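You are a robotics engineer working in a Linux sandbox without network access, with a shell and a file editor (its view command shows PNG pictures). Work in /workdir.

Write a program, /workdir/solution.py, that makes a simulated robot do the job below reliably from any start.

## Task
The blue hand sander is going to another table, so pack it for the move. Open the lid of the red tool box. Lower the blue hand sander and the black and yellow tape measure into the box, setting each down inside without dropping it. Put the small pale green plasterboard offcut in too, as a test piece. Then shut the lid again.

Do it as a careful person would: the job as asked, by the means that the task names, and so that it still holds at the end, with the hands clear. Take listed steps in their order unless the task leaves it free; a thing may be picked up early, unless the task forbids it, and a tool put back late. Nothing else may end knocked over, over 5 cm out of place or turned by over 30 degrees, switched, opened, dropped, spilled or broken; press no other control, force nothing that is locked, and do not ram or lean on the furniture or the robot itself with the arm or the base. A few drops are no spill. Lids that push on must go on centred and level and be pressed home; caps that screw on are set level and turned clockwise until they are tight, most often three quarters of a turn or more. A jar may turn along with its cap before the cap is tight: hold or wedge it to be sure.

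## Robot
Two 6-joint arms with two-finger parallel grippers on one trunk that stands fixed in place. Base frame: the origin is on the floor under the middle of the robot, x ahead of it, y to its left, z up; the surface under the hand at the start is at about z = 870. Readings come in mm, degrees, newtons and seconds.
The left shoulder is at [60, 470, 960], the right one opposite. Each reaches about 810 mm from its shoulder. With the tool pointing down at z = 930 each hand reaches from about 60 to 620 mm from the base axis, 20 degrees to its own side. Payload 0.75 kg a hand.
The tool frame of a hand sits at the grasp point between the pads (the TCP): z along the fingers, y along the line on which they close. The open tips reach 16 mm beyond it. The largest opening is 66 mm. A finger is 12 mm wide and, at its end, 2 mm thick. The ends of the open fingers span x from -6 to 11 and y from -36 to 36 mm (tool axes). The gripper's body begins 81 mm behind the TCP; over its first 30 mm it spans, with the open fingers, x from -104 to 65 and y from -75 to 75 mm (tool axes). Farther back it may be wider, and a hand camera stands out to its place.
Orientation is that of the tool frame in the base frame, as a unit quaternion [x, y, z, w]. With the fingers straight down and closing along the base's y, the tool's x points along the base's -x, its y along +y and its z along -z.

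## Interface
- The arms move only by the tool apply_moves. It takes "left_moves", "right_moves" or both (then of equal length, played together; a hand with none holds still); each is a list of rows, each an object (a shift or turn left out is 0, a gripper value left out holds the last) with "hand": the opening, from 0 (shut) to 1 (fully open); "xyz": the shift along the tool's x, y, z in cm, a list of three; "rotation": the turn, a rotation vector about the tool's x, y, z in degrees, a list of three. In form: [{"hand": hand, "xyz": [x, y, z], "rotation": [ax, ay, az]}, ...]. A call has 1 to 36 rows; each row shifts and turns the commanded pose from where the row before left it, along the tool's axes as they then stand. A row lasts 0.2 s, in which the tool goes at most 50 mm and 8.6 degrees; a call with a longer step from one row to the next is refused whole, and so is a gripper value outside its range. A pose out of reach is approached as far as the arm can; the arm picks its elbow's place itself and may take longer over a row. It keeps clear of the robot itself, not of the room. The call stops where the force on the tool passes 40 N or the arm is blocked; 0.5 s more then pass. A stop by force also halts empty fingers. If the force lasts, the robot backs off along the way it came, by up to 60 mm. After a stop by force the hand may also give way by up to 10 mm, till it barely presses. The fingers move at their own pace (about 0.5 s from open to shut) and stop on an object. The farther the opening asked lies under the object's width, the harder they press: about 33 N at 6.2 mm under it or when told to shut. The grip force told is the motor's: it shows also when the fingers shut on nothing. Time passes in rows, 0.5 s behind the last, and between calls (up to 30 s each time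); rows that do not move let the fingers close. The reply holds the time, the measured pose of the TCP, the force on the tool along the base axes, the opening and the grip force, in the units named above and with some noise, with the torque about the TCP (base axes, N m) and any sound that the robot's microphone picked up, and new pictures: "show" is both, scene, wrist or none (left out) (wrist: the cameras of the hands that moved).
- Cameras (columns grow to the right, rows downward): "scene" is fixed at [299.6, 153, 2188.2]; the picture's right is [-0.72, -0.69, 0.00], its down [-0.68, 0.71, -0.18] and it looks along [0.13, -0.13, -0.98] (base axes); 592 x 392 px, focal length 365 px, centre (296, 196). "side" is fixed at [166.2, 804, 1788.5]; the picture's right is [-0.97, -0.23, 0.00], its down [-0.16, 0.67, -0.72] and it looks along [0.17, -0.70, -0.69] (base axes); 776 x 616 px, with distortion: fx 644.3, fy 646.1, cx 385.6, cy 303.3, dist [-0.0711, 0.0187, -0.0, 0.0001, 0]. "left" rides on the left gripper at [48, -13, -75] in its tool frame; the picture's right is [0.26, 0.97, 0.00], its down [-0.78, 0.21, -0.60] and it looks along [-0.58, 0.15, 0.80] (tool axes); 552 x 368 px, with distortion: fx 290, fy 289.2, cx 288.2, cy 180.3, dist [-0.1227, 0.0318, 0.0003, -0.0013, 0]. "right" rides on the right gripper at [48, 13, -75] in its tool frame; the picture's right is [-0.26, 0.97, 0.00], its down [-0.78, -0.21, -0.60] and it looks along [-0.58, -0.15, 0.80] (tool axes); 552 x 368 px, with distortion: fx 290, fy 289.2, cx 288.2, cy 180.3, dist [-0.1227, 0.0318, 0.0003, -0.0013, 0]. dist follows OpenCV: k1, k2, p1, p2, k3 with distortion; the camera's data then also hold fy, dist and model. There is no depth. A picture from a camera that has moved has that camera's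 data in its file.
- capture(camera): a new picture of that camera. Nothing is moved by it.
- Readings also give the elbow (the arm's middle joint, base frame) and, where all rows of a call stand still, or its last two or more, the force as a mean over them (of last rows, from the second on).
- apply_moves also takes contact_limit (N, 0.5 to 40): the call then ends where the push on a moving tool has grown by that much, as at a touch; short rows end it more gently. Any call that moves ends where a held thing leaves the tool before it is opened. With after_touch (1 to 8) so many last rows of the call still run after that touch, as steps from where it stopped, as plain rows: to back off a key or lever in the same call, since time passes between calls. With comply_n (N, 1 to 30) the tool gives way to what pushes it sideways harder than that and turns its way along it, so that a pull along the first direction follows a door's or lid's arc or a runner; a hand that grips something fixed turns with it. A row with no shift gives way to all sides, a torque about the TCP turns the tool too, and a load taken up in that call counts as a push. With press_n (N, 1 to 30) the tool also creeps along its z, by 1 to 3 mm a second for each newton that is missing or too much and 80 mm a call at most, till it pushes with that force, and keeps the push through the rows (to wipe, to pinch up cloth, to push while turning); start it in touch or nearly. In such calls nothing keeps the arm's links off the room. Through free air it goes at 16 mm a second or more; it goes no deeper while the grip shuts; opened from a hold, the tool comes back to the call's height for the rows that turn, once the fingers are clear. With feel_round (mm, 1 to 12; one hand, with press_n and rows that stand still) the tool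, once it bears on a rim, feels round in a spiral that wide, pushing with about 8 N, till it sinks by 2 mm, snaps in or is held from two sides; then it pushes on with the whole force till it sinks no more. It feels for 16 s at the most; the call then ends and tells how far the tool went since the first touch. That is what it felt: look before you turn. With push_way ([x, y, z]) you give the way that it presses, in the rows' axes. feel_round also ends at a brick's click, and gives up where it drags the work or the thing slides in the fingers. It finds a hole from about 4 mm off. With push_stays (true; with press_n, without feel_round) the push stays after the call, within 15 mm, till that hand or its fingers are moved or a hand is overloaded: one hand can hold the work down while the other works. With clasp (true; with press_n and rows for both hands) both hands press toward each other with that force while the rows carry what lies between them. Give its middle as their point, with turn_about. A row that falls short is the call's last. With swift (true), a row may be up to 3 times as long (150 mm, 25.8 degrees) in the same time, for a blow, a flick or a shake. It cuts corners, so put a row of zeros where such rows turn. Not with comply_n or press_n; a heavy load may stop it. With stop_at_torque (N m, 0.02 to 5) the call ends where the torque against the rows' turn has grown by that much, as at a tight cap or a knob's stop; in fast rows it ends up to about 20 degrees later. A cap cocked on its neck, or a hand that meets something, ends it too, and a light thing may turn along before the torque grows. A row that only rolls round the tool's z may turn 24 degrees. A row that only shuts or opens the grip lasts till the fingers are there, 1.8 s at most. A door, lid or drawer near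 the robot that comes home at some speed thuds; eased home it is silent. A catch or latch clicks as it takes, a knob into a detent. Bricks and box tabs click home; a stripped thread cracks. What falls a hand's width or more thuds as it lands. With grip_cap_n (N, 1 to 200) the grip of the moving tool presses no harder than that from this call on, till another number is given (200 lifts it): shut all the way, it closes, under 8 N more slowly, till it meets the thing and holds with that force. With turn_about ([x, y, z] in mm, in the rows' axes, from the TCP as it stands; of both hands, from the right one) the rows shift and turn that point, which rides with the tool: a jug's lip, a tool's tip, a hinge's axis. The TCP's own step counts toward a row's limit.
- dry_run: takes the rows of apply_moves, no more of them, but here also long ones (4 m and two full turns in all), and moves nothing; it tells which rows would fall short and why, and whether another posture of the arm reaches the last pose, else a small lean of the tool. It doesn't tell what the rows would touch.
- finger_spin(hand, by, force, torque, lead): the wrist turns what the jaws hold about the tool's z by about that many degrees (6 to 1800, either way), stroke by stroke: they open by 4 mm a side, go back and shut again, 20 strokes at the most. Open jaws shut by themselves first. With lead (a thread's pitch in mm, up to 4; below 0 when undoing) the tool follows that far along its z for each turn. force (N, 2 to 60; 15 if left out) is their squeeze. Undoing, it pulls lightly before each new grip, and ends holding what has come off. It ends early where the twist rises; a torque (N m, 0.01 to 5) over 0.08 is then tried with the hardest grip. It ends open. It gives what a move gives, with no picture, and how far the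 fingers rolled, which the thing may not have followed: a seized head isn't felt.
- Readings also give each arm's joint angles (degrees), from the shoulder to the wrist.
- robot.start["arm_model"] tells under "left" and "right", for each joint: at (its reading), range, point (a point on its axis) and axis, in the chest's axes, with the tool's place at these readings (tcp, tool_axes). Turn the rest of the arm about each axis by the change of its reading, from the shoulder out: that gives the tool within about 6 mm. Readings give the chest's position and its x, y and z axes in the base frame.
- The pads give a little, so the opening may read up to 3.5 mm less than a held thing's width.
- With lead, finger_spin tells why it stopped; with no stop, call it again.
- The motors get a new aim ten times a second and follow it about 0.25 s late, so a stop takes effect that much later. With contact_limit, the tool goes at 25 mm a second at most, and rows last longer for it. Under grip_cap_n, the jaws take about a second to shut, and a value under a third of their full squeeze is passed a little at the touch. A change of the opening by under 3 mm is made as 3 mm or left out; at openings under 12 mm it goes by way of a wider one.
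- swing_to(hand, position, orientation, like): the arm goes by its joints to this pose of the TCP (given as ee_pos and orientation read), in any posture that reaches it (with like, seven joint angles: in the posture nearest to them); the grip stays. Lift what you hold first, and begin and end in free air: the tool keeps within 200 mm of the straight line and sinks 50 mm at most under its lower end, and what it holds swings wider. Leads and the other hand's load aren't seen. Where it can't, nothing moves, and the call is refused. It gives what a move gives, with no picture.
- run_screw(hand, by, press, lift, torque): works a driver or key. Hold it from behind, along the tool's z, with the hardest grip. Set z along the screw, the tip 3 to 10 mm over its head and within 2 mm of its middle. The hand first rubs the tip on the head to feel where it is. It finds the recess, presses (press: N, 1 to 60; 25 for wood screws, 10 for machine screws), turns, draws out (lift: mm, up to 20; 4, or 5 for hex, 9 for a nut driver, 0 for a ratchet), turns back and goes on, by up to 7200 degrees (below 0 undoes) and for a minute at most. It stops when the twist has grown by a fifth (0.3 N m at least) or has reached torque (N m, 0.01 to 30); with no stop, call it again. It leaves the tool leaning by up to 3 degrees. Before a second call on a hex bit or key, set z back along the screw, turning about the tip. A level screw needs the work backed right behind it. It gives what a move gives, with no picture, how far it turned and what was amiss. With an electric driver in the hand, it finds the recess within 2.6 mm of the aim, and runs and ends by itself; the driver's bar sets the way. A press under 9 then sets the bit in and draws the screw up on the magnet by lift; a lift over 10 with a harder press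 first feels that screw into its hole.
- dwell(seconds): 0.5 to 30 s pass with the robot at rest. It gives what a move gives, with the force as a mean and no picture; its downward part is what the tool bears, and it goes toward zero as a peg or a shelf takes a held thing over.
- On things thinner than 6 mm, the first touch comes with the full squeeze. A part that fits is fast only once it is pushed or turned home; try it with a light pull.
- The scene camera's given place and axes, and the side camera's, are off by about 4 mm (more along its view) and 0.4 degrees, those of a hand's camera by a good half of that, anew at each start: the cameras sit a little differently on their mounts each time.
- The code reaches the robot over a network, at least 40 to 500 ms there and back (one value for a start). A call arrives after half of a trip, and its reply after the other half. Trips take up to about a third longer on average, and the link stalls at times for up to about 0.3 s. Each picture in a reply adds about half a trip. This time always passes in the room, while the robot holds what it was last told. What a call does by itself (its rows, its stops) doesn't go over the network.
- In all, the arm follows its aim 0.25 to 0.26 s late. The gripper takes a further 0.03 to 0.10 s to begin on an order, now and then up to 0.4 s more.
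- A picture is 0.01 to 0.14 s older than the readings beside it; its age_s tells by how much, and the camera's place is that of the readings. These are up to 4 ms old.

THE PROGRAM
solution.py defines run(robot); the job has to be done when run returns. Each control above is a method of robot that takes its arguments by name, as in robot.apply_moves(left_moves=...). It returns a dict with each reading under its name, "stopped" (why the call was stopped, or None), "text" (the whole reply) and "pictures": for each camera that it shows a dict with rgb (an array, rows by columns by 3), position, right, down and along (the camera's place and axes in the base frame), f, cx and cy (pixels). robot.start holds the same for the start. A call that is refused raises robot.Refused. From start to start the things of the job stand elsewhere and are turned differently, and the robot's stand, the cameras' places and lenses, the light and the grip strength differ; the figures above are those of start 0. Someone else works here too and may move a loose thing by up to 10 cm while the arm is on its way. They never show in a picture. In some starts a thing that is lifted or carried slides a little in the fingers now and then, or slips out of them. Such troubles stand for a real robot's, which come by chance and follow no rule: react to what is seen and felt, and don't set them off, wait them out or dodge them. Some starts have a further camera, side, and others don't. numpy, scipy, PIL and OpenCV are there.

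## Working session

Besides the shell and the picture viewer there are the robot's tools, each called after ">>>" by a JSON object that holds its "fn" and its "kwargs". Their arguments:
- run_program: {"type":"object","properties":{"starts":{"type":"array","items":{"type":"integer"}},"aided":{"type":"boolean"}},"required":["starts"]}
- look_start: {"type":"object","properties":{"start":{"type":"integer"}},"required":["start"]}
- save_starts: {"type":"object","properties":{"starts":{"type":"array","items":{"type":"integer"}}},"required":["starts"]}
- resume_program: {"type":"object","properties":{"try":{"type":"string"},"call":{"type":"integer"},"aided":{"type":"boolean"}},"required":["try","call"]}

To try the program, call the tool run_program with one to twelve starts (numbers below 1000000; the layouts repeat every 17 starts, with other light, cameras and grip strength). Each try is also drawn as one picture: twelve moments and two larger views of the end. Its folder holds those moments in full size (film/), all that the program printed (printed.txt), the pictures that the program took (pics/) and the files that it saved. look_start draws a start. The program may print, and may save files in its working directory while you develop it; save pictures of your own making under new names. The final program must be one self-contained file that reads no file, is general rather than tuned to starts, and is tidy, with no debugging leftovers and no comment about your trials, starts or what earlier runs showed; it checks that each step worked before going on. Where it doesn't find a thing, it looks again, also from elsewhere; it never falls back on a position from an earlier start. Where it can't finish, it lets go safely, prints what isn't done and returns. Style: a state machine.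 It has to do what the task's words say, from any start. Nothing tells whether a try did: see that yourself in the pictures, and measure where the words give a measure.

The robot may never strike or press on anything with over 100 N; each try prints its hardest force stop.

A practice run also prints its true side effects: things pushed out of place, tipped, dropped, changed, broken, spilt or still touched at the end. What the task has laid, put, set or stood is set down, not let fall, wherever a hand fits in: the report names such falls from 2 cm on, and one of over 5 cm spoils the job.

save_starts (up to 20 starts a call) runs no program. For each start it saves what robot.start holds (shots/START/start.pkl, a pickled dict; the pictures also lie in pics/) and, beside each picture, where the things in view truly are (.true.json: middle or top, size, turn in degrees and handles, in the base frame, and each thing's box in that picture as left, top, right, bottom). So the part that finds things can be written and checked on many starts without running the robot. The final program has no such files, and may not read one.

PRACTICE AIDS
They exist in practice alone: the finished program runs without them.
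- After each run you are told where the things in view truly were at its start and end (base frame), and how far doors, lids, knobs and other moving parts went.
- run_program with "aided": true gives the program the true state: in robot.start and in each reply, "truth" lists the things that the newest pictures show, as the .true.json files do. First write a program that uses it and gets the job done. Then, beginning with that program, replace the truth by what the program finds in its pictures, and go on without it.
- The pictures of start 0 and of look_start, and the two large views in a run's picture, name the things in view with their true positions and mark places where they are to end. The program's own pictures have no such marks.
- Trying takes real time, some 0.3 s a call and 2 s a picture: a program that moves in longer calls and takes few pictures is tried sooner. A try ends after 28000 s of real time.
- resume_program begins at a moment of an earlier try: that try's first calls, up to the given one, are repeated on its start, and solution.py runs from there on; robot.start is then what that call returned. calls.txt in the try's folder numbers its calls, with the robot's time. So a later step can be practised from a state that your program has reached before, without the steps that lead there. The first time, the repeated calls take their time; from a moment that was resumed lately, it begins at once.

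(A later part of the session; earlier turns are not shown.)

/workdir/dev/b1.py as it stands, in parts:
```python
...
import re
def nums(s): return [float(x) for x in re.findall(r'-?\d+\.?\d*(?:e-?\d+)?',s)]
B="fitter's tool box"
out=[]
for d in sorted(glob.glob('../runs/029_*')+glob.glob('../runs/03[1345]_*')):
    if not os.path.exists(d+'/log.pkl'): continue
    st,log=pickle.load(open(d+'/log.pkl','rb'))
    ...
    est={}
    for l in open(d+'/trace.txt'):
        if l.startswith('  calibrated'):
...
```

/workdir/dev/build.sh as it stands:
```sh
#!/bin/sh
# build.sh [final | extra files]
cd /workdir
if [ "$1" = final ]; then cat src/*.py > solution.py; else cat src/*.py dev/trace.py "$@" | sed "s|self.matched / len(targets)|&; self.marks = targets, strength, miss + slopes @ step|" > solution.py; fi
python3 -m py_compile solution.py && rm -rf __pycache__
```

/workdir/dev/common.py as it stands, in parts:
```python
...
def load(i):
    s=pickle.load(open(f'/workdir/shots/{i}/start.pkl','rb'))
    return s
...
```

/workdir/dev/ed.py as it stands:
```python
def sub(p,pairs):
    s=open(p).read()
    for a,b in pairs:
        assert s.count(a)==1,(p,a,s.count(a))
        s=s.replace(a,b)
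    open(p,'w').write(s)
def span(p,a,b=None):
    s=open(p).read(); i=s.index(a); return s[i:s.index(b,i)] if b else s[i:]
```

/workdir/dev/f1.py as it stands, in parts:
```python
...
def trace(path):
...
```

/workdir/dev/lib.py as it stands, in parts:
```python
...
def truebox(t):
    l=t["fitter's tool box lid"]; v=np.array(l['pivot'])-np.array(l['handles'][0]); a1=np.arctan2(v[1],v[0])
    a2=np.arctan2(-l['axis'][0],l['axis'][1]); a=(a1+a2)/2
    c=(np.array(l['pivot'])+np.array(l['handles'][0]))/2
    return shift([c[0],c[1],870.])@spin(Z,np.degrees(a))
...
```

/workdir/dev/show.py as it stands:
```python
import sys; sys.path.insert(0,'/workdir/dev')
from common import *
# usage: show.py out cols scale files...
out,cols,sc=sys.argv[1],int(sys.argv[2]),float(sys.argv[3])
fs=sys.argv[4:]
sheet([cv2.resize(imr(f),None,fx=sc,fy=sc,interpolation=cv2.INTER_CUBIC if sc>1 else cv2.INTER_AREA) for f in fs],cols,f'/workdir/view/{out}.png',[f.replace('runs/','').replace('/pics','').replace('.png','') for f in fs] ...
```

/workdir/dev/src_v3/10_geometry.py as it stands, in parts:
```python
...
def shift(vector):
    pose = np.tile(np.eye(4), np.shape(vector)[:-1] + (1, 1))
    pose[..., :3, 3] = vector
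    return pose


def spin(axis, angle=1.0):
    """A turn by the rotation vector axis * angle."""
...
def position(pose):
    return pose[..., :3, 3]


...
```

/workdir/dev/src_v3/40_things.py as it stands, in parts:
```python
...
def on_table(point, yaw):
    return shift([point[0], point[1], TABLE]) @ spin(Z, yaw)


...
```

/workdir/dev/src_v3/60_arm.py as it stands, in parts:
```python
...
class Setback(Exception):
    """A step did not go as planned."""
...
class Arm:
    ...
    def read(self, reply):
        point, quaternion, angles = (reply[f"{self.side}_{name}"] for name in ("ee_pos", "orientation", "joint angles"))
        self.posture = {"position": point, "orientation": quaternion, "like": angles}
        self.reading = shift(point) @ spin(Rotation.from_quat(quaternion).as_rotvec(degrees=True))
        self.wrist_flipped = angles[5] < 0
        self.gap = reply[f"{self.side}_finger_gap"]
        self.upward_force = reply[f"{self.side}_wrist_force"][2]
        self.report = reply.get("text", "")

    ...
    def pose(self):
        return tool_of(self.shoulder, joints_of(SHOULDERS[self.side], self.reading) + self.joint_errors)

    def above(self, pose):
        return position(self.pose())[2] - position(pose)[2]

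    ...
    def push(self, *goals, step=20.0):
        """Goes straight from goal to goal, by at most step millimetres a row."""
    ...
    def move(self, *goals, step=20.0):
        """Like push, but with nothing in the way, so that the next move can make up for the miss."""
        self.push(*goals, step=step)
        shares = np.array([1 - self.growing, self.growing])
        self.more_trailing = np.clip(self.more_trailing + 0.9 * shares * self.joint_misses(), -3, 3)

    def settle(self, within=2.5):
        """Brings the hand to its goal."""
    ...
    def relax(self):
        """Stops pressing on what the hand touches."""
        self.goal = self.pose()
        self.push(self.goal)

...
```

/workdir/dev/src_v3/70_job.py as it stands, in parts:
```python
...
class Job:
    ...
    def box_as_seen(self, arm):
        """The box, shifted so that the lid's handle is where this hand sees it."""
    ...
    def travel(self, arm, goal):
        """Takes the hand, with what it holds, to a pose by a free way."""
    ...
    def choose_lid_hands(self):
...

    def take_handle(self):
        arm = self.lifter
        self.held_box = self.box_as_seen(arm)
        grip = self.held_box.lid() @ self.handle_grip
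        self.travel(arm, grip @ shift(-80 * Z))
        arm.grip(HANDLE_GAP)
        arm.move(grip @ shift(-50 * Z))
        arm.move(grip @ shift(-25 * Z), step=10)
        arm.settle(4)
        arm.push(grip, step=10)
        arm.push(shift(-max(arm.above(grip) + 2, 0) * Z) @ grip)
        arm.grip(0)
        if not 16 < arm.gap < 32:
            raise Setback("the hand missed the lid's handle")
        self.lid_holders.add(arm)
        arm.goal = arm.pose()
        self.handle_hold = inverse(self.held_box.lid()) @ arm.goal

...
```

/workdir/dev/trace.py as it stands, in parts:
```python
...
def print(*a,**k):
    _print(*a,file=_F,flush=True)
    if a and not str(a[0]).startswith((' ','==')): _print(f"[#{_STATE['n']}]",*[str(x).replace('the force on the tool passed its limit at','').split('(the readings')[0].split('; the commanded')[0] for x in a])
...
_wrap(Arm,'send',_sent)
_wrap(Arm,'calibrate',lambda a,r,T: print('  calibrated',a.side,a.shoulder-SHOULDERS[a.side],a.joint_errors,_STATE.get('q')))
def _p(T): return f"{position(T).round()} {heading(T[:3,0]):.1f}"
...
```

View /workdir/view/a.png

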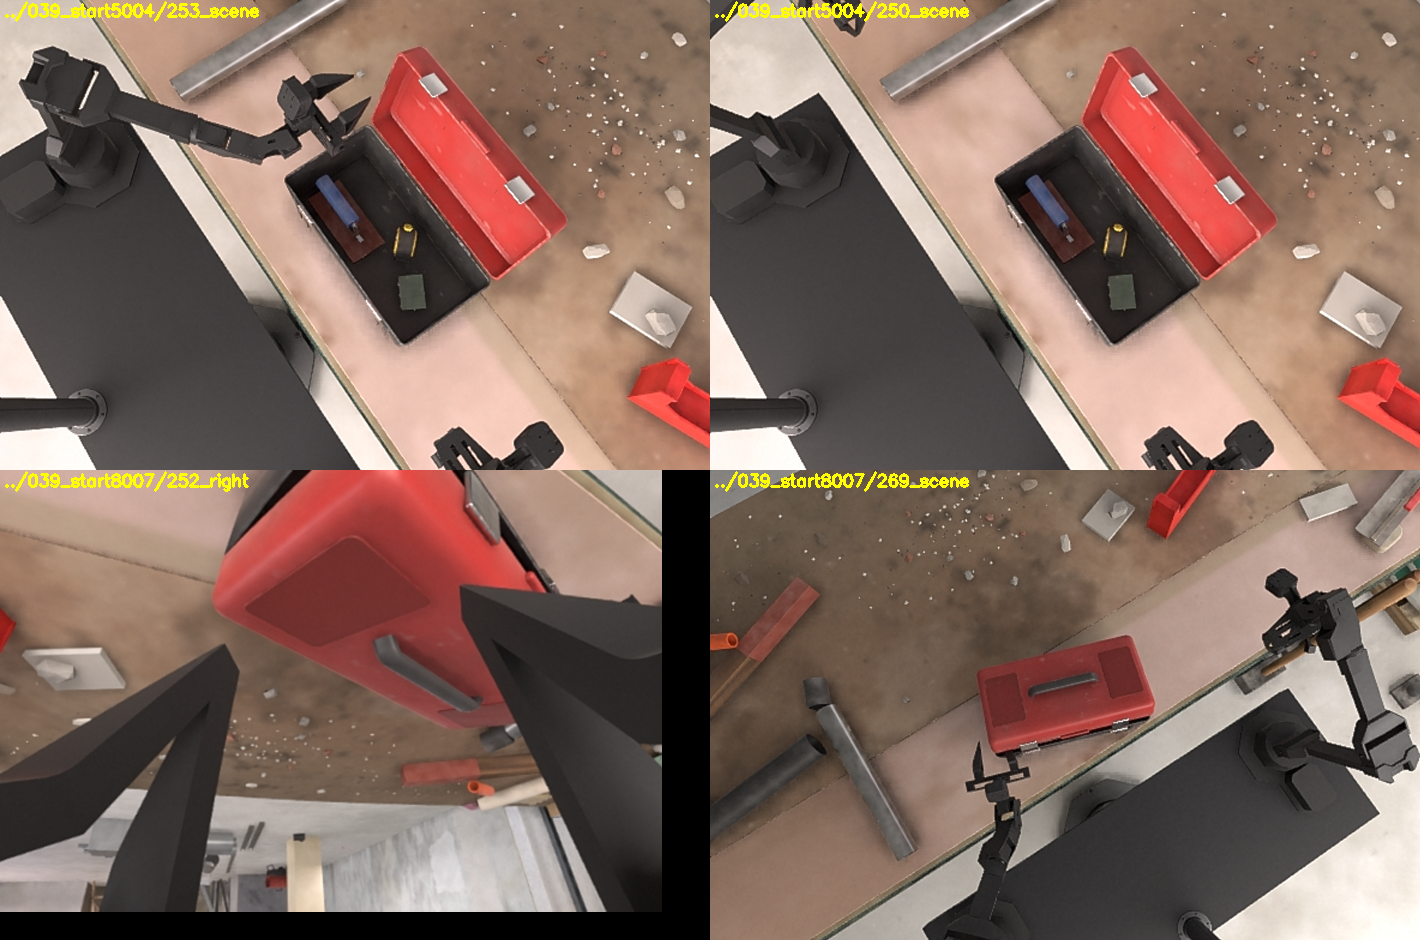

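```bash
cd /workdir && cat > solution.py <<'EOF'
def run(robot):
    r=robot.start
    print({k:v for k,v in r.items() if k.startswith('right') and 'joint' not in k})
    r=robot.capture(camera='right')
    r=robot.capture(camera='scene')
    print([t for t in r['truth'] if 'lid' in t['name']])
EOF
cd dev && cat > h1.py <<'EOF'
# where the TCP is in the lid's frame when the handle is taken
from lib import *
import re
def nums(s): return [float(x) for x in re.findall(r'-?\d+\.?\d*(?:e-?\d+)?',s)]
B="fitter's tool box"; out=[]
for d in sorted(glob.glob('../runs/029_*')+glob.glob('../runs/03[1345678]_*')):
    if not os.path.exists(d+'/log.pkl'): continue
    st,log=pickle.load(open(d+'/log.pkl','rb'))
    if 'truth' not in st: continue
    class R: start=st
    arms={s:Arm(R,s) for s in SHOULDERS}; takes=[]; seen={}
    for l in open(d+'/trace.txt'):
        if l.startswith('  calibrated'):
            s=l.split()[1]; v=nums(l); arms[s].shoulder=SHOULDERS[s]+v[:3]; arms[s].joint_errors=np.array(v[3:9])
        m=re.match(r'\s*#(\d+) seen (.*) q',l)
        if m: last=nums(m.group(2).replace('float64',''))
        m=re.match(r'\s*#(\d+) t\d+ (.) grip<take_handle.* g(\S+)',l)
        if m and float(m.group(3))<40: takes.append((int(m.group(1)),m.group(2),last))
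    calls=[c for c in log if c[0]!='state']
    for n,s,sn in takes:
        a=arms['left' if s=='l' else 'right']; r=calls[n-1][2]; a.read(r)
        t={}
        for c in calls[:n]: t.update({x['name']:x for x in c[2].get('truth') or []})
        box=Box(on_table(t[B]['centre'],(t[B]['yaw']+180)%180-90),t[B+' lid']['now'])
        gaps=[c[2].get(a.side+'_finger_gap') for c in calls[n:n+4]]
        held=Box(shift(sn[:3])@spin(Z,sn[3]),sn[4])
        out.append((d[8:],n,s,box.angle,a.gap,*position(inverse(box.lid())@a.reading),*position(inverse(box.lid())@a.pose()),*position(inverse(held.lid())@a.pose()),sn[4],sn[2]-870,min(g for g in gaps if g is not None),np.degrees(np.arccos(-(inverse(box.lid())@a.pose())[2,2]))))
pickle.dump(out,open('/tmp/h1.pkl','wb'))
A=np.array([o[3:] for o in out],float)
for nm,m in (('shut',A[:,0]<5),('ajar',A[:,0]>5)):
    print(nm,m.sum(),'angle gap | reading xyz | pose xyz | pose in seen xyz | seen angle dz | later gap, tilt'); print(np.percentile(A[m],[0,5,50,95,100],axis=0).round(1))
EOF
python3 h1.py
```

```text
shut 94 angle gap | reading xyz | pose xyz | pose in seen xyz | seen angle dz | later gap, tilt
[[   0.    21.8 -114.5  -42.1   69.4 -126.8  -46.3   69.1 -115.5  -38.8   68.6   -1.5   -3.    21.8   31. ]
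 [  -0.    22.  -114.   -39.1   70.  -121.   -43.4   70.9 -114.   -37.7   71.1   -1.4   -2.    21.8   31.9]
 [  -0.    22.1 -109.4  -34.7   75.  -112.7  -33.2   73.5 -111.   -35.7   73.6   -1.     2.    22.1   52.6]
 [   0.    22.3 -103.1   41.7   81.  -101.6   44.2   76.6 -108.6   37.    76.5    1.4    2.    22.3   53.7]
 [   0.    22.4 -101.7   43.4   82.1  -93.5   52.5   77.7 -107.3   39.1   77.9    1.7    3.    22.3   54.2]]
ajar 94 angle gap | reading xyz | pose xyz | pose in seen xyz | seen angle dz | later gap, tilt
[[  16.8   21.8 -111.6  -46.2   66.9 -124.4  -49.1   67.5 -113.1  -40.9   68.    16.9   -1.    21.8   31. ]
 [  20.    22.  -111.   -42.6   70.  -119.8  -46.1   68.8 -112.3  -39.5   70.    19.2    0.    21.8   31.8]
 [  22.1   22.1 -109.   -37.9   76.2 -111.3  -35.    73.  -108.5  -37.4   72.5   22.     2.    22.1   52.2]
 [  24.    22.3 -107.1   43.5   85.8 -100.6   46.5   78.7 -105.8   38.3   75.9   23.8    3.    22.3   53.7]
 [  25.7   22.6 -106.3   46.4   88.2  -93.8   54.    83.5 -104.    40.6   78.2   25.1    4.    22.4   54.8]]
```

>>> {"fn": "resume_program", "kwargs": {"try": "039_start8007", "call": 229, "aided": true}}

```text
start 8007: the program ran to its end; ended at 407 s after 2 calls; force stops 0; side effects: tool box lid is still touched; picture: runs/041_start8007/film.png
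truly, at the start (base frame, mm): fitter's tool box lid middle [464.0, -23.0, 1037.0], turned to -0.0 degrees (shut 0.0, open 105.0); hand sander middle [462.0, 330.0, 911.0], turned -107.0 degrees; fitter's tool box middle [465.0, -23.0, 931.0], turned -109.0 degrees; tape measure middle [443.0, -432.0, 903.0], turned -113.0 degrees; plasterboard offcut middle [655.0, -442.0, 880.0], turned -29.0 degrees; steel pipe middle [577.0, 522.0, 902.0], turned -90.0 degrees
truly, at the end (base frame, mm): fitter's tool box lid middle [481.0, -29.0, 1063.0], turned to 15.2 degrees (shut 0.0, open 105.0); hand sander middle [456.0, 64.0, 915.0], turned -109.0 degrees; fitter's tool box middle [468.0, -25.0, 931.0], turned -109.0 degrees; tape measure middle [500.0, -59.0, 907.0], turned -154.0 degrees; plasterboard offcut middle [417.0, -133.0, 880.0], turned 42.0 degrees; plaster crumb middle [720.0, 333.0, 878.0], turned 10.0 degrees; steel pipe middle [577.0, 522.0, 902.0], turned -90.0 degrees; plaster crumb middle [859.0, -100.0, 879.0], turned -40.0 degrees
truly, parts that move: fitter's tool box lid turns from 0 (shut) to 105 (open) degrees: -0 at the start, -0 to 105 on the way, 15.2 at the end
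{'right_ee_pos': [482.4, -72.6, 1113.9], 'right_orientation': [-0.507, 0.747, 0.304, 0.305], 'right_wrist_force': [2.9, 2.4, 2.0], 'right_mean force': [3.77, 2.51, 2.51], 'right_ft_torque': [-0.05, 0.08, 0.02], 'right_finger_gap': 0.0, 'right_gripper_force': 18.7, 'right_elbow': [199.0, -382.9, 1217.8]}
[{'name': "fitter's tool box lid", 'centre': [481.0, -29.0, 1064.0], 'handles': [[375.0, 6.0, 1056.0]], 'moves': 'turns', 'axis': [0.32, 0.95, 0.0], 'pivot': [569.0, -58.0, 994.0], 'now': 15.2, 'shut_open': [0.0, 105.0]}]
```

>>> {"fn": "resume_program", "kwargs": {"try": "039_start8007", "call": 227, "aided": true}}

```text
start 8007: the program ran to its end; ended at 404 s after 2 calls; force stops 0; side effects: tool box lid is still touched; picture: runs/042_start8007/film.png
truly, at the start (base frame, mm): fitter's tool box lid middle [464.0, -23.0, 1037.0], turned to -0.0 degrees (shut 0.0, open 105.0); hand sander middle [462.0, 330.0, 911.0], turned -107.0 degrees; fitter's tool box middle [465.0, -23.0, 931.0], turned -109.0 degrees; tape measure middle [443.0, -432.0, 903.0], turned -113.0 degrees; plasterboard offcut middle [655.0, -442.0, 880.0], turned -29.0 degrees; steel pipe middle [577.0, 522.0, 902.0], turned -90.0 degrees
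truly, at the end (base frame, mm): fitter's tool box lid middle [486.0, -31.0, 1071.0], turned to 20.3 degrees (shut 0.0, open 105.0); hand sander middle [455.0, 64.0, 915.0], turned -109.0 degrees; fitter's tool box middle [466.0, -25.0, 931.0], turned -109.0 degrees; tape measure middle [499.0, -59.0, 907.0], turned -154.0 degrees; plasterboard offcut middle [415.0, -133.0, 880.0], turned 41.0 degrees; plaster crumb middle [720.0, 333.0, 878.0], turned 10.0 degrees; steel pipe middle [577.0, 522.0, 902.0], turned -90.0 degrees; plaster crumb middle [859.0, -100.0, 879.0], turned -40.0 degrees
truly, parts that move: fitter's tool box lid turns from 0 (shut) to 105 (open) degrees: -0 at the start, -0 to 105 on the way, 20.3 at the end
{'right_ee_pos': [485.7, -74.9, 1113.7], 'right_orientation': [-0.506, 0.747, 0.303, 0.308], 'right_wrist_force': [-1.1, -2.7, 3.6], 'right_mean force': [0.37, -1.42, 4.78], 'right_ft_torque': [0.04, -0.09, 0.07], 'right_finger_gap': 20.4, 'right_gripper_force': 33.0, 'right_elbow': [200.0, -383.9, 1217.8]}
[{'name': "fitter's tool box lid", 'centre': [486.0, -31.0, 1071.0], 'handles': [[380.0, 4.0, 1074.0]], 'moves': 'turns', 'axis': [0.32, 0.95, 0.0], 'pivot': [567.0, -59.0, 994.0], 'now': 20.3, 'shut_open': [0.0, 105.0]}]
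```

```bash
cd /workdir && ls runs/042_start8007/pics | tail; cd dev; python3 show.py a 2 1.3 $(ls ../runs/042_start8007/pics/*right.png | tail -1) $(ls ../runs/042_start8007/pics/*scene.png | tail -1) ../runs/039_start8007/pics/252_right.png ../runs/039_start8007/pics/272_right.png
```

```text
268_right.json
268_right.png
269_scene.json
269_scene.png
```

View /workdir/view/a.png

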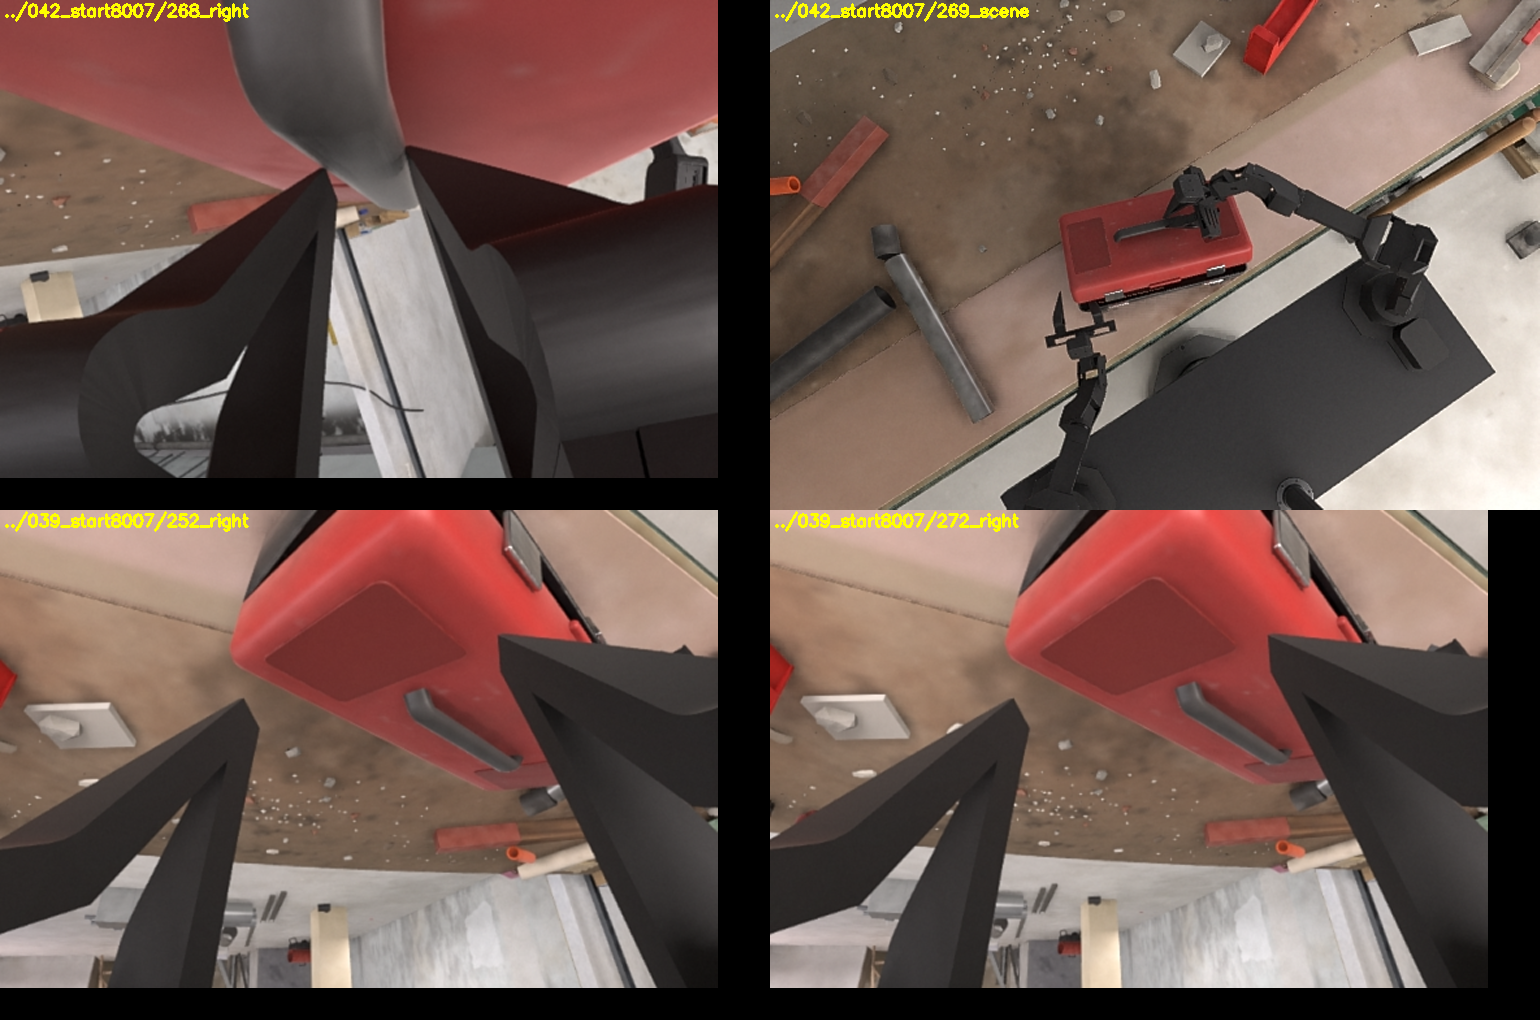

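```bash
cd /workdir/dev && cat > x8.py <<'EOF'

# probe the depth at the handle; open and shut only
def _take(self):
    arm = self.lifter
    self.held_box = self.box_as_seen(arm)
    grip = self.held_box.lid() @ self.handle_grip
    self.travel(arm, grip @ shift(-80 * Z))
    arm.grip(HANDLE_GAP)
    arm.move(grip @ shift(-50 * Z))
    arm.move(grip @ shift(-25 * Z), step=10)
    arm.settle(4)
    arm.push(grip, step=10)
    a=arm.above(grip); out=[(round(a,1),round(arm.upward_force))]
    for d in (2,5,8,11,14):
        arm.push(shift(-max(a + d, 0) * Z) @ grip); out.append((round(arm.above(grip),1),round(arm.upward_force)))
    arm.relax(); out.append((round(arm.above(grip),1),round(arm.upward_force)))
    arm.grip(0)
    print('probe',arm.side,round(self.held_box.angle),' '.join(f'{z}/{f}' for z,f in out),arm.gap)
    if not 16 < arm.gap < 32:
        raise Setback("the hand missed the lid's handle")
    self.lid_holders.add(arm)
    arm.goal = arm.pose()
    self.handle_hold = inverse(self.held_box.lid()) @ arm.goal
Job.take_handle=_take
def _decide(self):
    self.choose_lid_hands()
    if self.box.angle==Box.OPEN: self.was_open=True; return self.take_open_lid
    return self.finish if getattr(self,'was_open',0) else self.raise_lid
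Job.decide=_decide
EOF
./build.sh dev/x8.py; cat /tmp/mc_rmov.txt | cut -c1-260 | grep -v ' ok '
```

```text
(no output)
```

>>> {"fn": "run_program", "kwargs": {"starts": [8007,174,175,176,177,178,179,180,181,183,186,187], "aided": true}}

```text
start 8007: the program ran to its end; ended at 195 s after 93 calls; force stops 0; side effects: none; picture: runs/043_start8007/film.png
truly, at the start (base frame, mm): fitter's tool box lid middle [464.0, -23.0, 1037.0], turned to -0.0 degrees (shut 0.0, open 105.0); hand sander middle [462.0, 330.0, 911.0], turned -107.0 degrees; fitter's tool box middle [465.0, -23.0, 931.0], turned -109.0 degrees; tape measure middle [443.0, -432.0, 903.0], turned -113.0 degrees; plasterboard offcut middle [655.0, -442.0, 880.0], turned -29.0 degrees; steel pipe middle [577.0, 522.0, 902.0], turned -90.0 degrees
truly, at the end (base frame, mm): fitter's tool box lid middle [470.0, -23.0, 1037.0], turned to -0.0 degrees (shut 0.0, open 105.0); hand sander middle [462.0, 330.0, 911.0], turned -107.0 degrees; fitter's tool box middle [471.0, -24.0, 931.0], turned -109.0 degrees; tape measure middle [443.0, -432.0, 903.0], turned -113.0 degrees; plasterboard offcut middle [655.0, -442.0, 880.0], turned -29.0 degrees; steel pipe middle [577.0, 522.0, 902.0], turned -90.0 degrees
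truly, parts that move: fitter's tool box lid turns from 0 (shut) to 105 (open) degrees: -0 at the start, -0 to 105 on the way, -0 at the end
[#24] probe right -1 -0.2/-4 0.6/6 -2.7/10 -2.8/12 -3.2/16 -3.2/17 -3.0/7 22.4
[#79] probe right 20 -0.1/-7 -0.2/5 -5.5/7 -7.0/8 -7.2/10 -7.9/12 -8.8/5 22.1
[#93] the sander, the tape measure and the offcut are in the box, and its lid is shut
rss 128 raise_lid take_open_lid finish t=194.5

start 174: the program ran to its end; ended at 185 s after 102 calls; force stops 0; side effects: none; picture: runs/043_start174/film.png
truly, at the start (base frame, mm): fitter's tool box lid middle [411.0, -89.0, 1037.0], turned to -0.0 degrees (shut 0.0, open 105.0); hand sander middle [391.0, 343.0, 911.0], turned -21.0 degrees; fitter's tool box middle [412.0, -89.0, 931.0], turned -87.0 degrees; tape measure middle [383.0, -456.0, 903.0], turned -154.0 degrees; plasterboard offcut middle [624.0, -307.0, 880.0], turned -107.0 degrees; steel pipe middle [527.0, 472.0, 902.0], turned -90.0 degrees
truly, at the end (base frame, mm): fitter's tool box lid middle [424.0, -76.0, 1037.0], turned to -0.0 degrees (shut 0.0, open 105.0); hand sander middle [391.0, 343.0, 911.0], turned -21.0 degrees; fitter's tool box middle [425.0, -76.0, 931.0], turned -86.0 degrees; tape measure middle [383.0, -456.0, 903.0], turned -154.0 degrees; plasterboard offcut middle [624.0, -307.0, 880.0], turned -107.0 degrees; steel pipe middle [527.0, 472.0, 902.0], turned -90.0 degrees
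truly, parts that move: fitter's tool box lid turns from 0 (shut) to 105 (open) degrees: -0 at the start, -0 to 105 on the way, -0 at the end
[#24] probe right -1 3.0/-1 3.0/11 2.7/14 2.6/16 2.4/18 2.3/20 2.6/-1 22.3
[#87] probe right 23 7.2/7 -0.6/11 -1.6/15 -2.0/14 -2.3/16 -2.6/17 -1.9/9 22.7
[#102] the sander, the tape measure and the offcut are in the box, and its lid is shut
rss 134 raise_lid take_open_lid finish t=184.5

start 175: the program ran to its end; ended at 170 s after 95 calls; force stops 0; side effects: none; picture: runs/043_start175/film.png
truly, at the start (base frame, mm): fitter's tool box lid middle [438.0, -90.0, 1037.0], turned to -0.0 degrees (shut 0.0, open 105.0); hand sander middle [417.0, 277.0, 911.0], turned 139.0 degrees; fitter's tool box middle [439.0, -90.0, 931.0], turned -79.0 degrees; tape measure middle [542.0, -366.0, 903.0], turned -41.0 degrees; plasterboard offcut middle [665.0, -301.0, 880.0], turned 2.0 degrees; steel pipe middle [527.0, 472.0, 902.0], turned -90.0 degrees
truly, at the end (base frame, mm): fitter's tool box lid middle [454.0, -73.0, 1037.0], turned to -0.0 degrees (shut 0.0, open 105.0); hand sander middle [417.0, 277.0, 911.0], turned 139.0 degrees; fitter's tool box middle [455.0, -73.0, 931.0], turned -81.0 degrees; tape measure middle [542.0, -366.0, 903.0], turned -41.0 degrees; plasterboard offcut middle [665.0, -301.0, 880.0], turned 2.0 degrees; steel pipe middle [527.0, 472.0, 902.0], turned -90.0 degrees
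truly, parts that move: fitter's tool box lid turns from 0 (shut) to 105 (open) degrees: -0 at the start, -0 to 105 on the way, -0 at the end
[#24] probe right -1 4.3/2 4.8/14 4.5/18 4.4/21 4.4/23 4.5/23 4.2/1 22.4
[#78] probe right 22 -0.2/12 -0.3/11 -0.2/12 -0.7/14 -0.6/14 -0.8/15 -0.9/2 22.1
[#95] the sander, the tape measure and the offcut are in the box, and its lid is shut
rss 128 raise_lid take_open_lid finish t=170.2

start 176: the program ran to its end; ended at 188 s after 96 calls; force stops 0; side effects: none; picture: runs/043_start176/film.png
truly, at the start (base frame, mm): fitter's tool box lid middle [469.0, -70.0, 1037.0], turned to -0.0 degrees (shut 0.0, open 105.0); hand sander middle [442.0, 225.0, 911.0], turned -16.0 degrees; fitter's tool box middle [470.0, -70.0, 931.0], turned -90.0 degrees; tape measure middle [442.0, -454.0, 903.0], turned -83.0 degrees; plasterboard offcut middle [639.0, -328.0, 880.0], turned -7.0 degrees; steel pipe middle [527.0, 472.0, 902.0], turned -90.0 degrees
truly, at the end (base frame, mm): fitter's tool box lid middle [473.0, -72.0, 1037.0], turned to -0.0 degrees (shut 0.0, open 105.0); hand sander middle [442.0, 225.0, 911.0], turned -16.0 degrees; fitter's tool box middle [474.0, -73.0, 931.0], turned -92.0 degrees; tape measure middle [442.0, -454.0, 903.0], turned -83.0 degrees; plasterboard offcut middle [639.0, -328.0, 880.0], turned -7.0 degrees; steel pipe middle [527.0, 472.0, 902.0], turned -90.0 degrees
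truly, parts that move: fitter's tool box lid turns from 0 (shut) to 105 (open) degrees: -0 at the start, -0 to 105 on the way, -0 at the end
[#24] probe right 0 3.4/-2 3.1/13 2.9/15 2.8/18 2.6/20 2.7/22 2.6/0 22.2
[#81] probe right 21 4.8/9 2.5/18 2.3/17 2.8/17 2.8/17 2.4/18 2.4/10 22.1
[#96] the sander, the tape measure and the offcut are in the box, and its lid is shut
rss 135 raise_lid take_open_lid finish t=187.5

start 177: the program ran to its end; ended at 181 s after 96 calls; force stops 0; side effects: none; picture: runs/043_start177/film.png
truly, at the start (base frame, mm): fitter's tool box lid middle [372.0, -100.0, 1037.0], turned to -0.0 degrees (shut 0.0, open 105.0); hand sander middle [359.0, 277.0, 911.0], turned 45.0 degrees; fitter's tool box middle [373.0, -100.0, 931.0], turned -89.0 degrees; tape measure middle [293.0, -348.0, 903.0], turned 26.0 degrees; plasterboard offcut middle [650.0, -468.0, 880.0], turned 27.0 degrees; steel pipe middle [477.0, 472.0, 902.0], turned -90.0 degrees
truly, at the end (base frame, mm): fitter's tool box lid middle [374.0, -107.0, 1037.0], turned to -0.0 degrees (shut 0.0, open 105.0); hand sander middle [359.0, 277.0, 911.0], turned 45.0 degrees; fitter's tool box middle [375.0, -107.0, 931.0], turned -92.0 degrees; tape measure middle [293.0, -348.0, 903.0], turned 26.0 degrees; plasterboard offcut middle [650.0, -468.0, 880.0], turned 27.0 degrees; steel pipe middle [477.0, 472.0, 902.0], turned -90.0 degrees
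truly, parts that move: fitter's tool box lid turns from 0 (shut) to 105 (open) degrees: -0 at the start, -0 to 105 on the way, -0 at the end
[#24] probe right -1 0.4/6 -0.4/10 -0.3/17 -0.3/19 -0.2/21 -0.2/24 -0.1/6 22.3
[#81] probe right 24 -1.3/7 -2.1/8 -2.0/11 -2.0/10 -1.9/13 -1.9/13 -1.8/8 22.0
[#96] the sander, the tape measure and the offcut are in the box, and its lid is shut
rss 126 raise_lid take_open_lid finish t=181.2

start 178: the program ran to its end; ended at 173 s after 96 calls; force stops 0; side effects: none; picture: runs/043_start178/film.png
truly, at the start (base frame, mm): fitter's tool box lid middle [401.0, -1.0, 1037.0], turned to -0.0 degrees (shut 0.0, open 105.0); hand sander middle [395.0, 401.0, 911.0], turned -62.0 degrees; fitter's tool box middle [402.0, -1.0, 931.0], turned -81.0 degrees; tape measure middle [493.0, -399.0, 903.0], turned -18.0 degrees; plasterboard offcut middle [654.0, -355.0, 880.0], turned -46.0 degrees; steel pipe middle [527.0, 572.0, 902.0], turned -90.0 degrees
truly, at the end (base frame, mm): fitter's tool box lid middle [405.0, -4.0, 1037.0], turned to -0.0 degrees (shut 0.0, open 105.0); hand sander middle [395.0, 401.0, 911.0], turned -62.0 degrees; fitter's tool box middle [406.0, -4.0, 931.0], turned -80.0 degrees; tape measure middle [493.0, -399.0, 903.0], turned -18.0 degrees; plasterboard offcut middle [654.0, -355.0, 880.0], turned -46.0 degrees; steel pipe middle [527.0, 572.0, 902.0], turned -90.0 degrees
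truly, parts that move: fitter's tool box lid turns from 0 (shut) to 105 (open) degrees: -0 at the start, -0 to 105 on the way, -0 at the end
[#24] probe left 0 4.8/0 4.1/16 4.1/18 4.0/20 4.0/20 3.8/22 4.1/7 22.2
[#81] probe left 23 4.2/-3 3.4/13 2.3/14 1.4/18 0.9/19 0.5/19 0.9/-4 22.2
[#96] the sander, the tape measure and the offcut are in the box, and its lid is shut
rss 128 raise_lid take_open_lid finish t=172.7

start 179: the program ran to its end; ended at 205 s after 102 calls; force stops 0; side effects: none; picture: runs/043_start179/film.png
truly, at the start (base frame, mm): fitter's tool box lid middle [370.0, -119.0, 1037.0], turned to -0.0 degrees (shut 0.0, open 105.0); hand sander middle [388.0, 211.0, 911.0], turned -172.0 degrees; fitter's tool box middle [371.0, -119.0, 931.0], turned -104.0 degrees; tape measure middle [326.0, -495.0, 903.0], turned -92.0 degrees; plasterboard offcut middle [598.0, -311.0, 880.0], turned 77.0 degrees; steel pipe middle [477.0, 472.0, 902.0], turned -90.0 degrees
truly, at the end (base frame, mm): fitter's tool box lid middle [373.0, -107.0, 1037.0], turned to -0.0 degrees (shut 0.0, open 105.0); hand sander middle [388.0, 211.0, 911.0], turned -172.0 degrees; fitter's tool box middle [374.0, -107.0, 931.0], turned -102.0 degrees; tape measure middle [326.0, -495.0, 903.0], turned -92.0 degrees; plasterboard offcut middle [598.0, -311.0, 880.0], turned 77.0 degrees; steel pipe middle [477.0, 472.0, 902.0], turned -90.0 degrees
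truly, parts that move: fitter's tool box lid turns from 0 (shut) to 105 (open) degrees: -0 at the start, -0 to 105 on the way, -0 at the end
[#24] probe right -1 -0.7/8 -1.4/12 -1.4/17 -1.3/20 -1.3/22 -1.2/25 -0.9/10 22.1
[#87] probe right 25 0.7/9 -1.9/8 -4.8/8 -7.5/10 -7.6/14 -7.8/15 -7.7/-8 22.3
[#102] the sander, the tape measure and the offcut are in the box, and its lid is shut
rss 134 raise_lid take_open_lid finish t=204.8

start 180: the program ran to its end; ended at 183 s after 96 calls; force stops 0; side effects: none; picture: runs/043_start180/film.png
truly, at the start (base frame, mm): fitter's tool box lid middle [437.0, -44.0, 1037.0], turned to -0.0 degrees (shut 0.0, open 105.0); hand sander middle [500.0, 284.0, 911.0], turned -50.0 degrees; fitter's tool box middle [438.0, -44.0, 931.0], turned -102.0 degrees; tape measure middle [400.0, -341.0, 903.0], turned 55.0 degrees; plasterboard offcut middle [651.0, -441.0, 880.0], turned 75.0 degrees; steel pipe middle [577.0, 472.0, 902.0], turned -90.0 degrees
truly, at the end (base frame, mm): fitter's tool box lid middle [441.0, -43.0, 1037.0], turned to -0.0 degrees (shut 0.0, open 105.0); hand sander middle [500.0, 284.0, 911.0], turned -50.0 degrees; fitter's tool box middle [442.0, -43.0, 931.0], turned -103.0 degrees; tape measure middle [400.0, -341.0, 903.0], turned 55.0 degrees; plasterboard offcut middle [651.0, -441.0, 880.0], turned 75.0 degrees; steel pipe middle [577.0, 472.0, 902.0], turned -90.0 degrees
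truly, parts that move: fitter's tool box lid turns from 0 (shut) to 105 (open) degrees: -0 at the start, -0 to 105 on the way, -0 at the end
[#24] probe right -1 2.7/-2 2.0/15 2.1/17 2.0/18 2.1/18 2.0/18 2.0/6 22.2
[#80] probe right 22 2.7/-2 2.4/4 -1.0/8 -1.5/11 -2.2/12 -3.9/16 -3.5/-6 22.2
[#96] the sander, the tape measure and the offcut are in the box, and its lid is shut
rss 127 raise_lid take_open_lid finish t=182.4

start 181: the program ran to its end; ended at 178 s after 97 calls; force stops 0; side effects: none; picture: runs/043_start181/film.png
truly, at the start (base frame, mm): fitter's tool box lid middle [393.0, -76.0, 1037.0], turned to -0.0 degrees (shut 0.0, open 105.0); hand sander middle [454.0, 261.0, 911.0], turned -109.0 degrees; fitter's tool box middle [394.0, -76.0, 931.0], turned -91.0 degrees; tape measure middle [309.0, -413.0, 903.0], turned 26.0 degrees; plasterboard offcut middle [644.0, -341.0, 880.0], turned -130.0 degrees; steel pipe middle [477.0, 472.0, 902.0], turned -90.0 degrees
truly, at the end (base frame, mm): fitter's tool box lid middle [399.0, -71.0, 1037.0], turned to -0.0 degrees (shut 0.0, open 105.0); hand sander middle [454.0, 261.0, 911.0], turned -109.0 degrees; fitter's tool box middle [400.0, -71.0, 931.0], turned -92.0 degrees; tape measure middle [309.0, -413.0, 903.0], turned 26.0 degrees; plasterboard offcut middle [644.0, -341.0, 880.0], turned -130.0 degrees; steel pipe middle [477.0, 472.0, 902.0], turned -90.0 degrees
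truly, parts that move: fitter's tool box lid turns from 0 (shut) to 105 (open) degrees: -0 at the start, -0 to 105 on the way, -0 at the end
[#24] probe right -1 1.3/-3 -1.4/7 -1.7/10 -1.9/13 -2.0/16 -2.3/18 -2.1/6 22.2
[#82] probe right 22 -1.2/6 -2.1/5 -3.2/10 -4.4/13 -5.5/14 -6.3/16 -6.1/5 22.5
[#97] the sander, the tape measure and the offcut are in the box, and its lid is shut
rss 136 raise_lid take_open_lid finish t=177.3

start 183: the program ran to its end; ended at 166 s after 92 calls; force stops 0; side effects: none; picture: runs/043_start183/film.png
truly, at the start (base frame, mm): fitter's tool box lid middle [361.0, -42.0, 1037.0], turned to -0.0 degrees (shut 0.0, open 105.0); hand sander middle [433.0, 289.0, 911.0], turned 38.0 degrees; fitter's tool box middle [362.0, -42.0, 931.0], turned -84.0 degrees; tape measure middle [552.0, -418.0, 903.0], turned -109.0 degrees; plasterboard offcut middle [724.0, -358.0, 880.0], turned 158.0 degrees; steel pipe middle [527.0, 472.0, 902.0], turned -90.0 degrees
truly, at the end (base frame, mm): fitter's tool box lid middle [379.0, -21.0, 1037.0], turned to -0.0 degrees (shut 0.0, open 105.0); hand sander middle [433.0, 289.0, 911.0], turned 38.0 degrees; fitter's tool box middle [380.0, -21.0, 931.0], turned -84.0 degrees; tape measure middle [552.0, -418.0, 903.0], turned -109.0 degrees; plasterboard offcut middle [724.0, -358.0, 880.0], turned 158.0 degrees; steel pipe middle [527.0, 472.0, 902.0], turned -90.0 degrees
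truly, parts that move: fitter's tool box lid turns from 0 (shut) to 105 (open) degrees: -0 at the start, -0 to 105 on the way, -0 at the end
[#24] probe right 0 5.2/1 4.9/12 4.9/13 4.9/19 4.9/20 4.7/23 5.3/6 22.3
[#78] probe right 22 1.0/8 0.8/9 -0.1/12 -1.1/14 -2.3/16 -3.1/19 -3.4/6 22.8
[#92] the sander, the tape measure and the offcut are in the box, and its lid is shut
rss 128 raise_lid take_open_lid finish t=166.0

start 186: the program ran to its end; ended at 196 s after 97 calls; force stops 0; side effects: none; picture: runs/043_start186/film.png
truly, at the start (base frame, mm): fitter's tool box lid middle [464.0, -73.0, 1037.0], turned to -0.0 degrees (shut 0.0, open 105.0); hand sander middle [503.0, 276.0, 911.0], turned 17.0 degrees; fitter's tool box middle [465.0, -73.0, 931.0], turned -88.0 degrees; tape measure middle [391.0, -465.0, 903.0], turned 0.0 degrees; plasterboard offcut middle [719.0, -457.0, 880.0], turned -62.0 degrees; steel pipe middle [577.0, 422.0, 902.0], turned -90.0 degrees
truly, at the end (base frame, mm): fitter's tool box lid middle [467.0, -73.0, 1037.0], turned to -0.0 degrees (shut 0.0, open 105.0); hand sander middle [503.0, 276.0, 911.0], turned 17.0 degrees; fitter's tool box middle [468.0, -73.0, 931.0], turned -89.0 degrees; tape measure middle [391.0, -465.0, 903.0], turned 0.0 degrees; plasterboard offcut middle [719.0, -457.0, 880.0], turned -62.0 degrees; steel pipe middle [577.0, 422.0, 902.0], turned -90.0 degrees
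truly, parts that move: fitter's tool box lid turns from 0 (shut) to 105 (open) degrees: -0 at the start, -0 to 105 on the way, -0 at the end
[#24] probe right 0 1.4/-3 1.6/11 1.3/15 1.2/17 1.1/18 1.0/19 1.1/3 22.3
[#81] probe right 23 0.1/8 -0.7/14 -1.4/12 -1.4/14 -1.0/15 -1.0/11 -0.4/-6 22.1
[#97] the sander, the tape measure and the offcut are in the box, and its lid is shut
rss 125 raise_lid take_open_lid finish t=195.7

start 187: the program ran to its end; ended at 177 s after 94 calls; force stops 0; side effects: none; picture: runs/043_start187/film.png
truly, at the start (base frame, mm): fitter's tool box lid middle [464.0, -23.0, 1037.0], turned to -0.0 degrees (shut 0.0, open 105.0); hand sander middle [462.0, 330.0, 911.0], turned -107.0 degrees; fitter's tool box middle [465.0, -23.0, 931.0], turned -109.0 degrees; tape measure middle [443.0, -432.0, 903.0], turned -113.0 degrees; plasterboard offcut middle [655.0, -442.0, 880.0], turned -29.0 degrees; steel pipe middle [577.0, 522.0, 902.0], turned -90.0 degrees
truly, at the end (base frame, mm): fitter's tool box lid middle [468.0, -17.0, 1037.0], turned to -0.0 degrees (shut 0.0, open 105.0); hand sander middle [462.0, 330.0, 911.0], turned -107.0 degrees; fitter's tool box middle [469.0, -18.0, 931.0], turned -109.0 degrees; tape measure middle [443.0, -432.0, 903.0], turned -113.0 degrees; plasterboard offcut middle [655.0, -442.0, 880.0], turned -29.0 degrees; steel pipe middle [577.0, 522.0, 902.0], turned -90.0 degrees
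truly, parts that move: fitter's tool box lid turns from 0 (shut) to 105 (open) degrees: -0 at the start, -0 to 105 on the way, -0 at the end
[#24] probe right -1 -0.2/-4 1.3/3 -1.6/6 -1.4/12 -1.4/13 -1.6/15 -1.7/3 22.3
[#80] probe right 20 -0.7/-8 -1.6/7 -4.4/12 -4.5/13 -4.9/16 -5.8/17 -6.0/3 22.3
[#94] the sander, the tape measure and the offcut are in the box, and its lid is shut
rss 126 raise_lid take_open_lid finish t=176.8
```

```bash
cd /workdir/dev && cat > /tmp/e.py <<'EOF'
import sys; sys.path.insert(0,'/workdir/dev')
from ed import sub,span
sub('/workdir/src/70_job.py',[('''    def take_handle(self):
''','''    def take_handle(self):
        """Grips the lid's handle as deeply as it can, with the fingertips resting on the lid."""
'''),
('''        arm.push(shift(-max(arm.above(grip) + 2, 0) * Z) @ grip)
''','''        arm.push(shift(-max(arm.above(grip) + 10, 0) * Z) @ grip, step=4)
        arm.relax()
''')])
EOF
python3 /tmp/e.py; ./build.sh; cat /tmp/mc_rmov.txt | cut -c1-260 | grep -v ' ok '
```

```text
28 GIVEUP box [458.  40.] 1 [368. 367.] 172 [ 368. -304.] -5 [ 712. -289.] 31 MOVEDo[ 758 -230] open Ps(56,18) Pt(66,22) shut
42 GIVEUP box [445.  12.] -15 [452. 386.] 160 [ 350. -387.] 23 [ 703. -360.] -87 MOVEDo[ 796 -377] open Ps(89,18) Pt(91,20) shut
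113 GIVEUP box [416. -91.] -18 [461. 312.] -139 [ 366. -467.] 100 [ 689. -319.] -72 MOVEDo[ 767 -369] open Ps(109,18) Pt(90,20) shut
Counter({'ok': 297, 'GIVEUP': 3}) margins [-1. 12. 17. 18.] time 11.4
Counter({'open': 297, 'shut': 297, 'stageo': 165, 'drag': 101, 'stages': 6, 'staget': 4})
```

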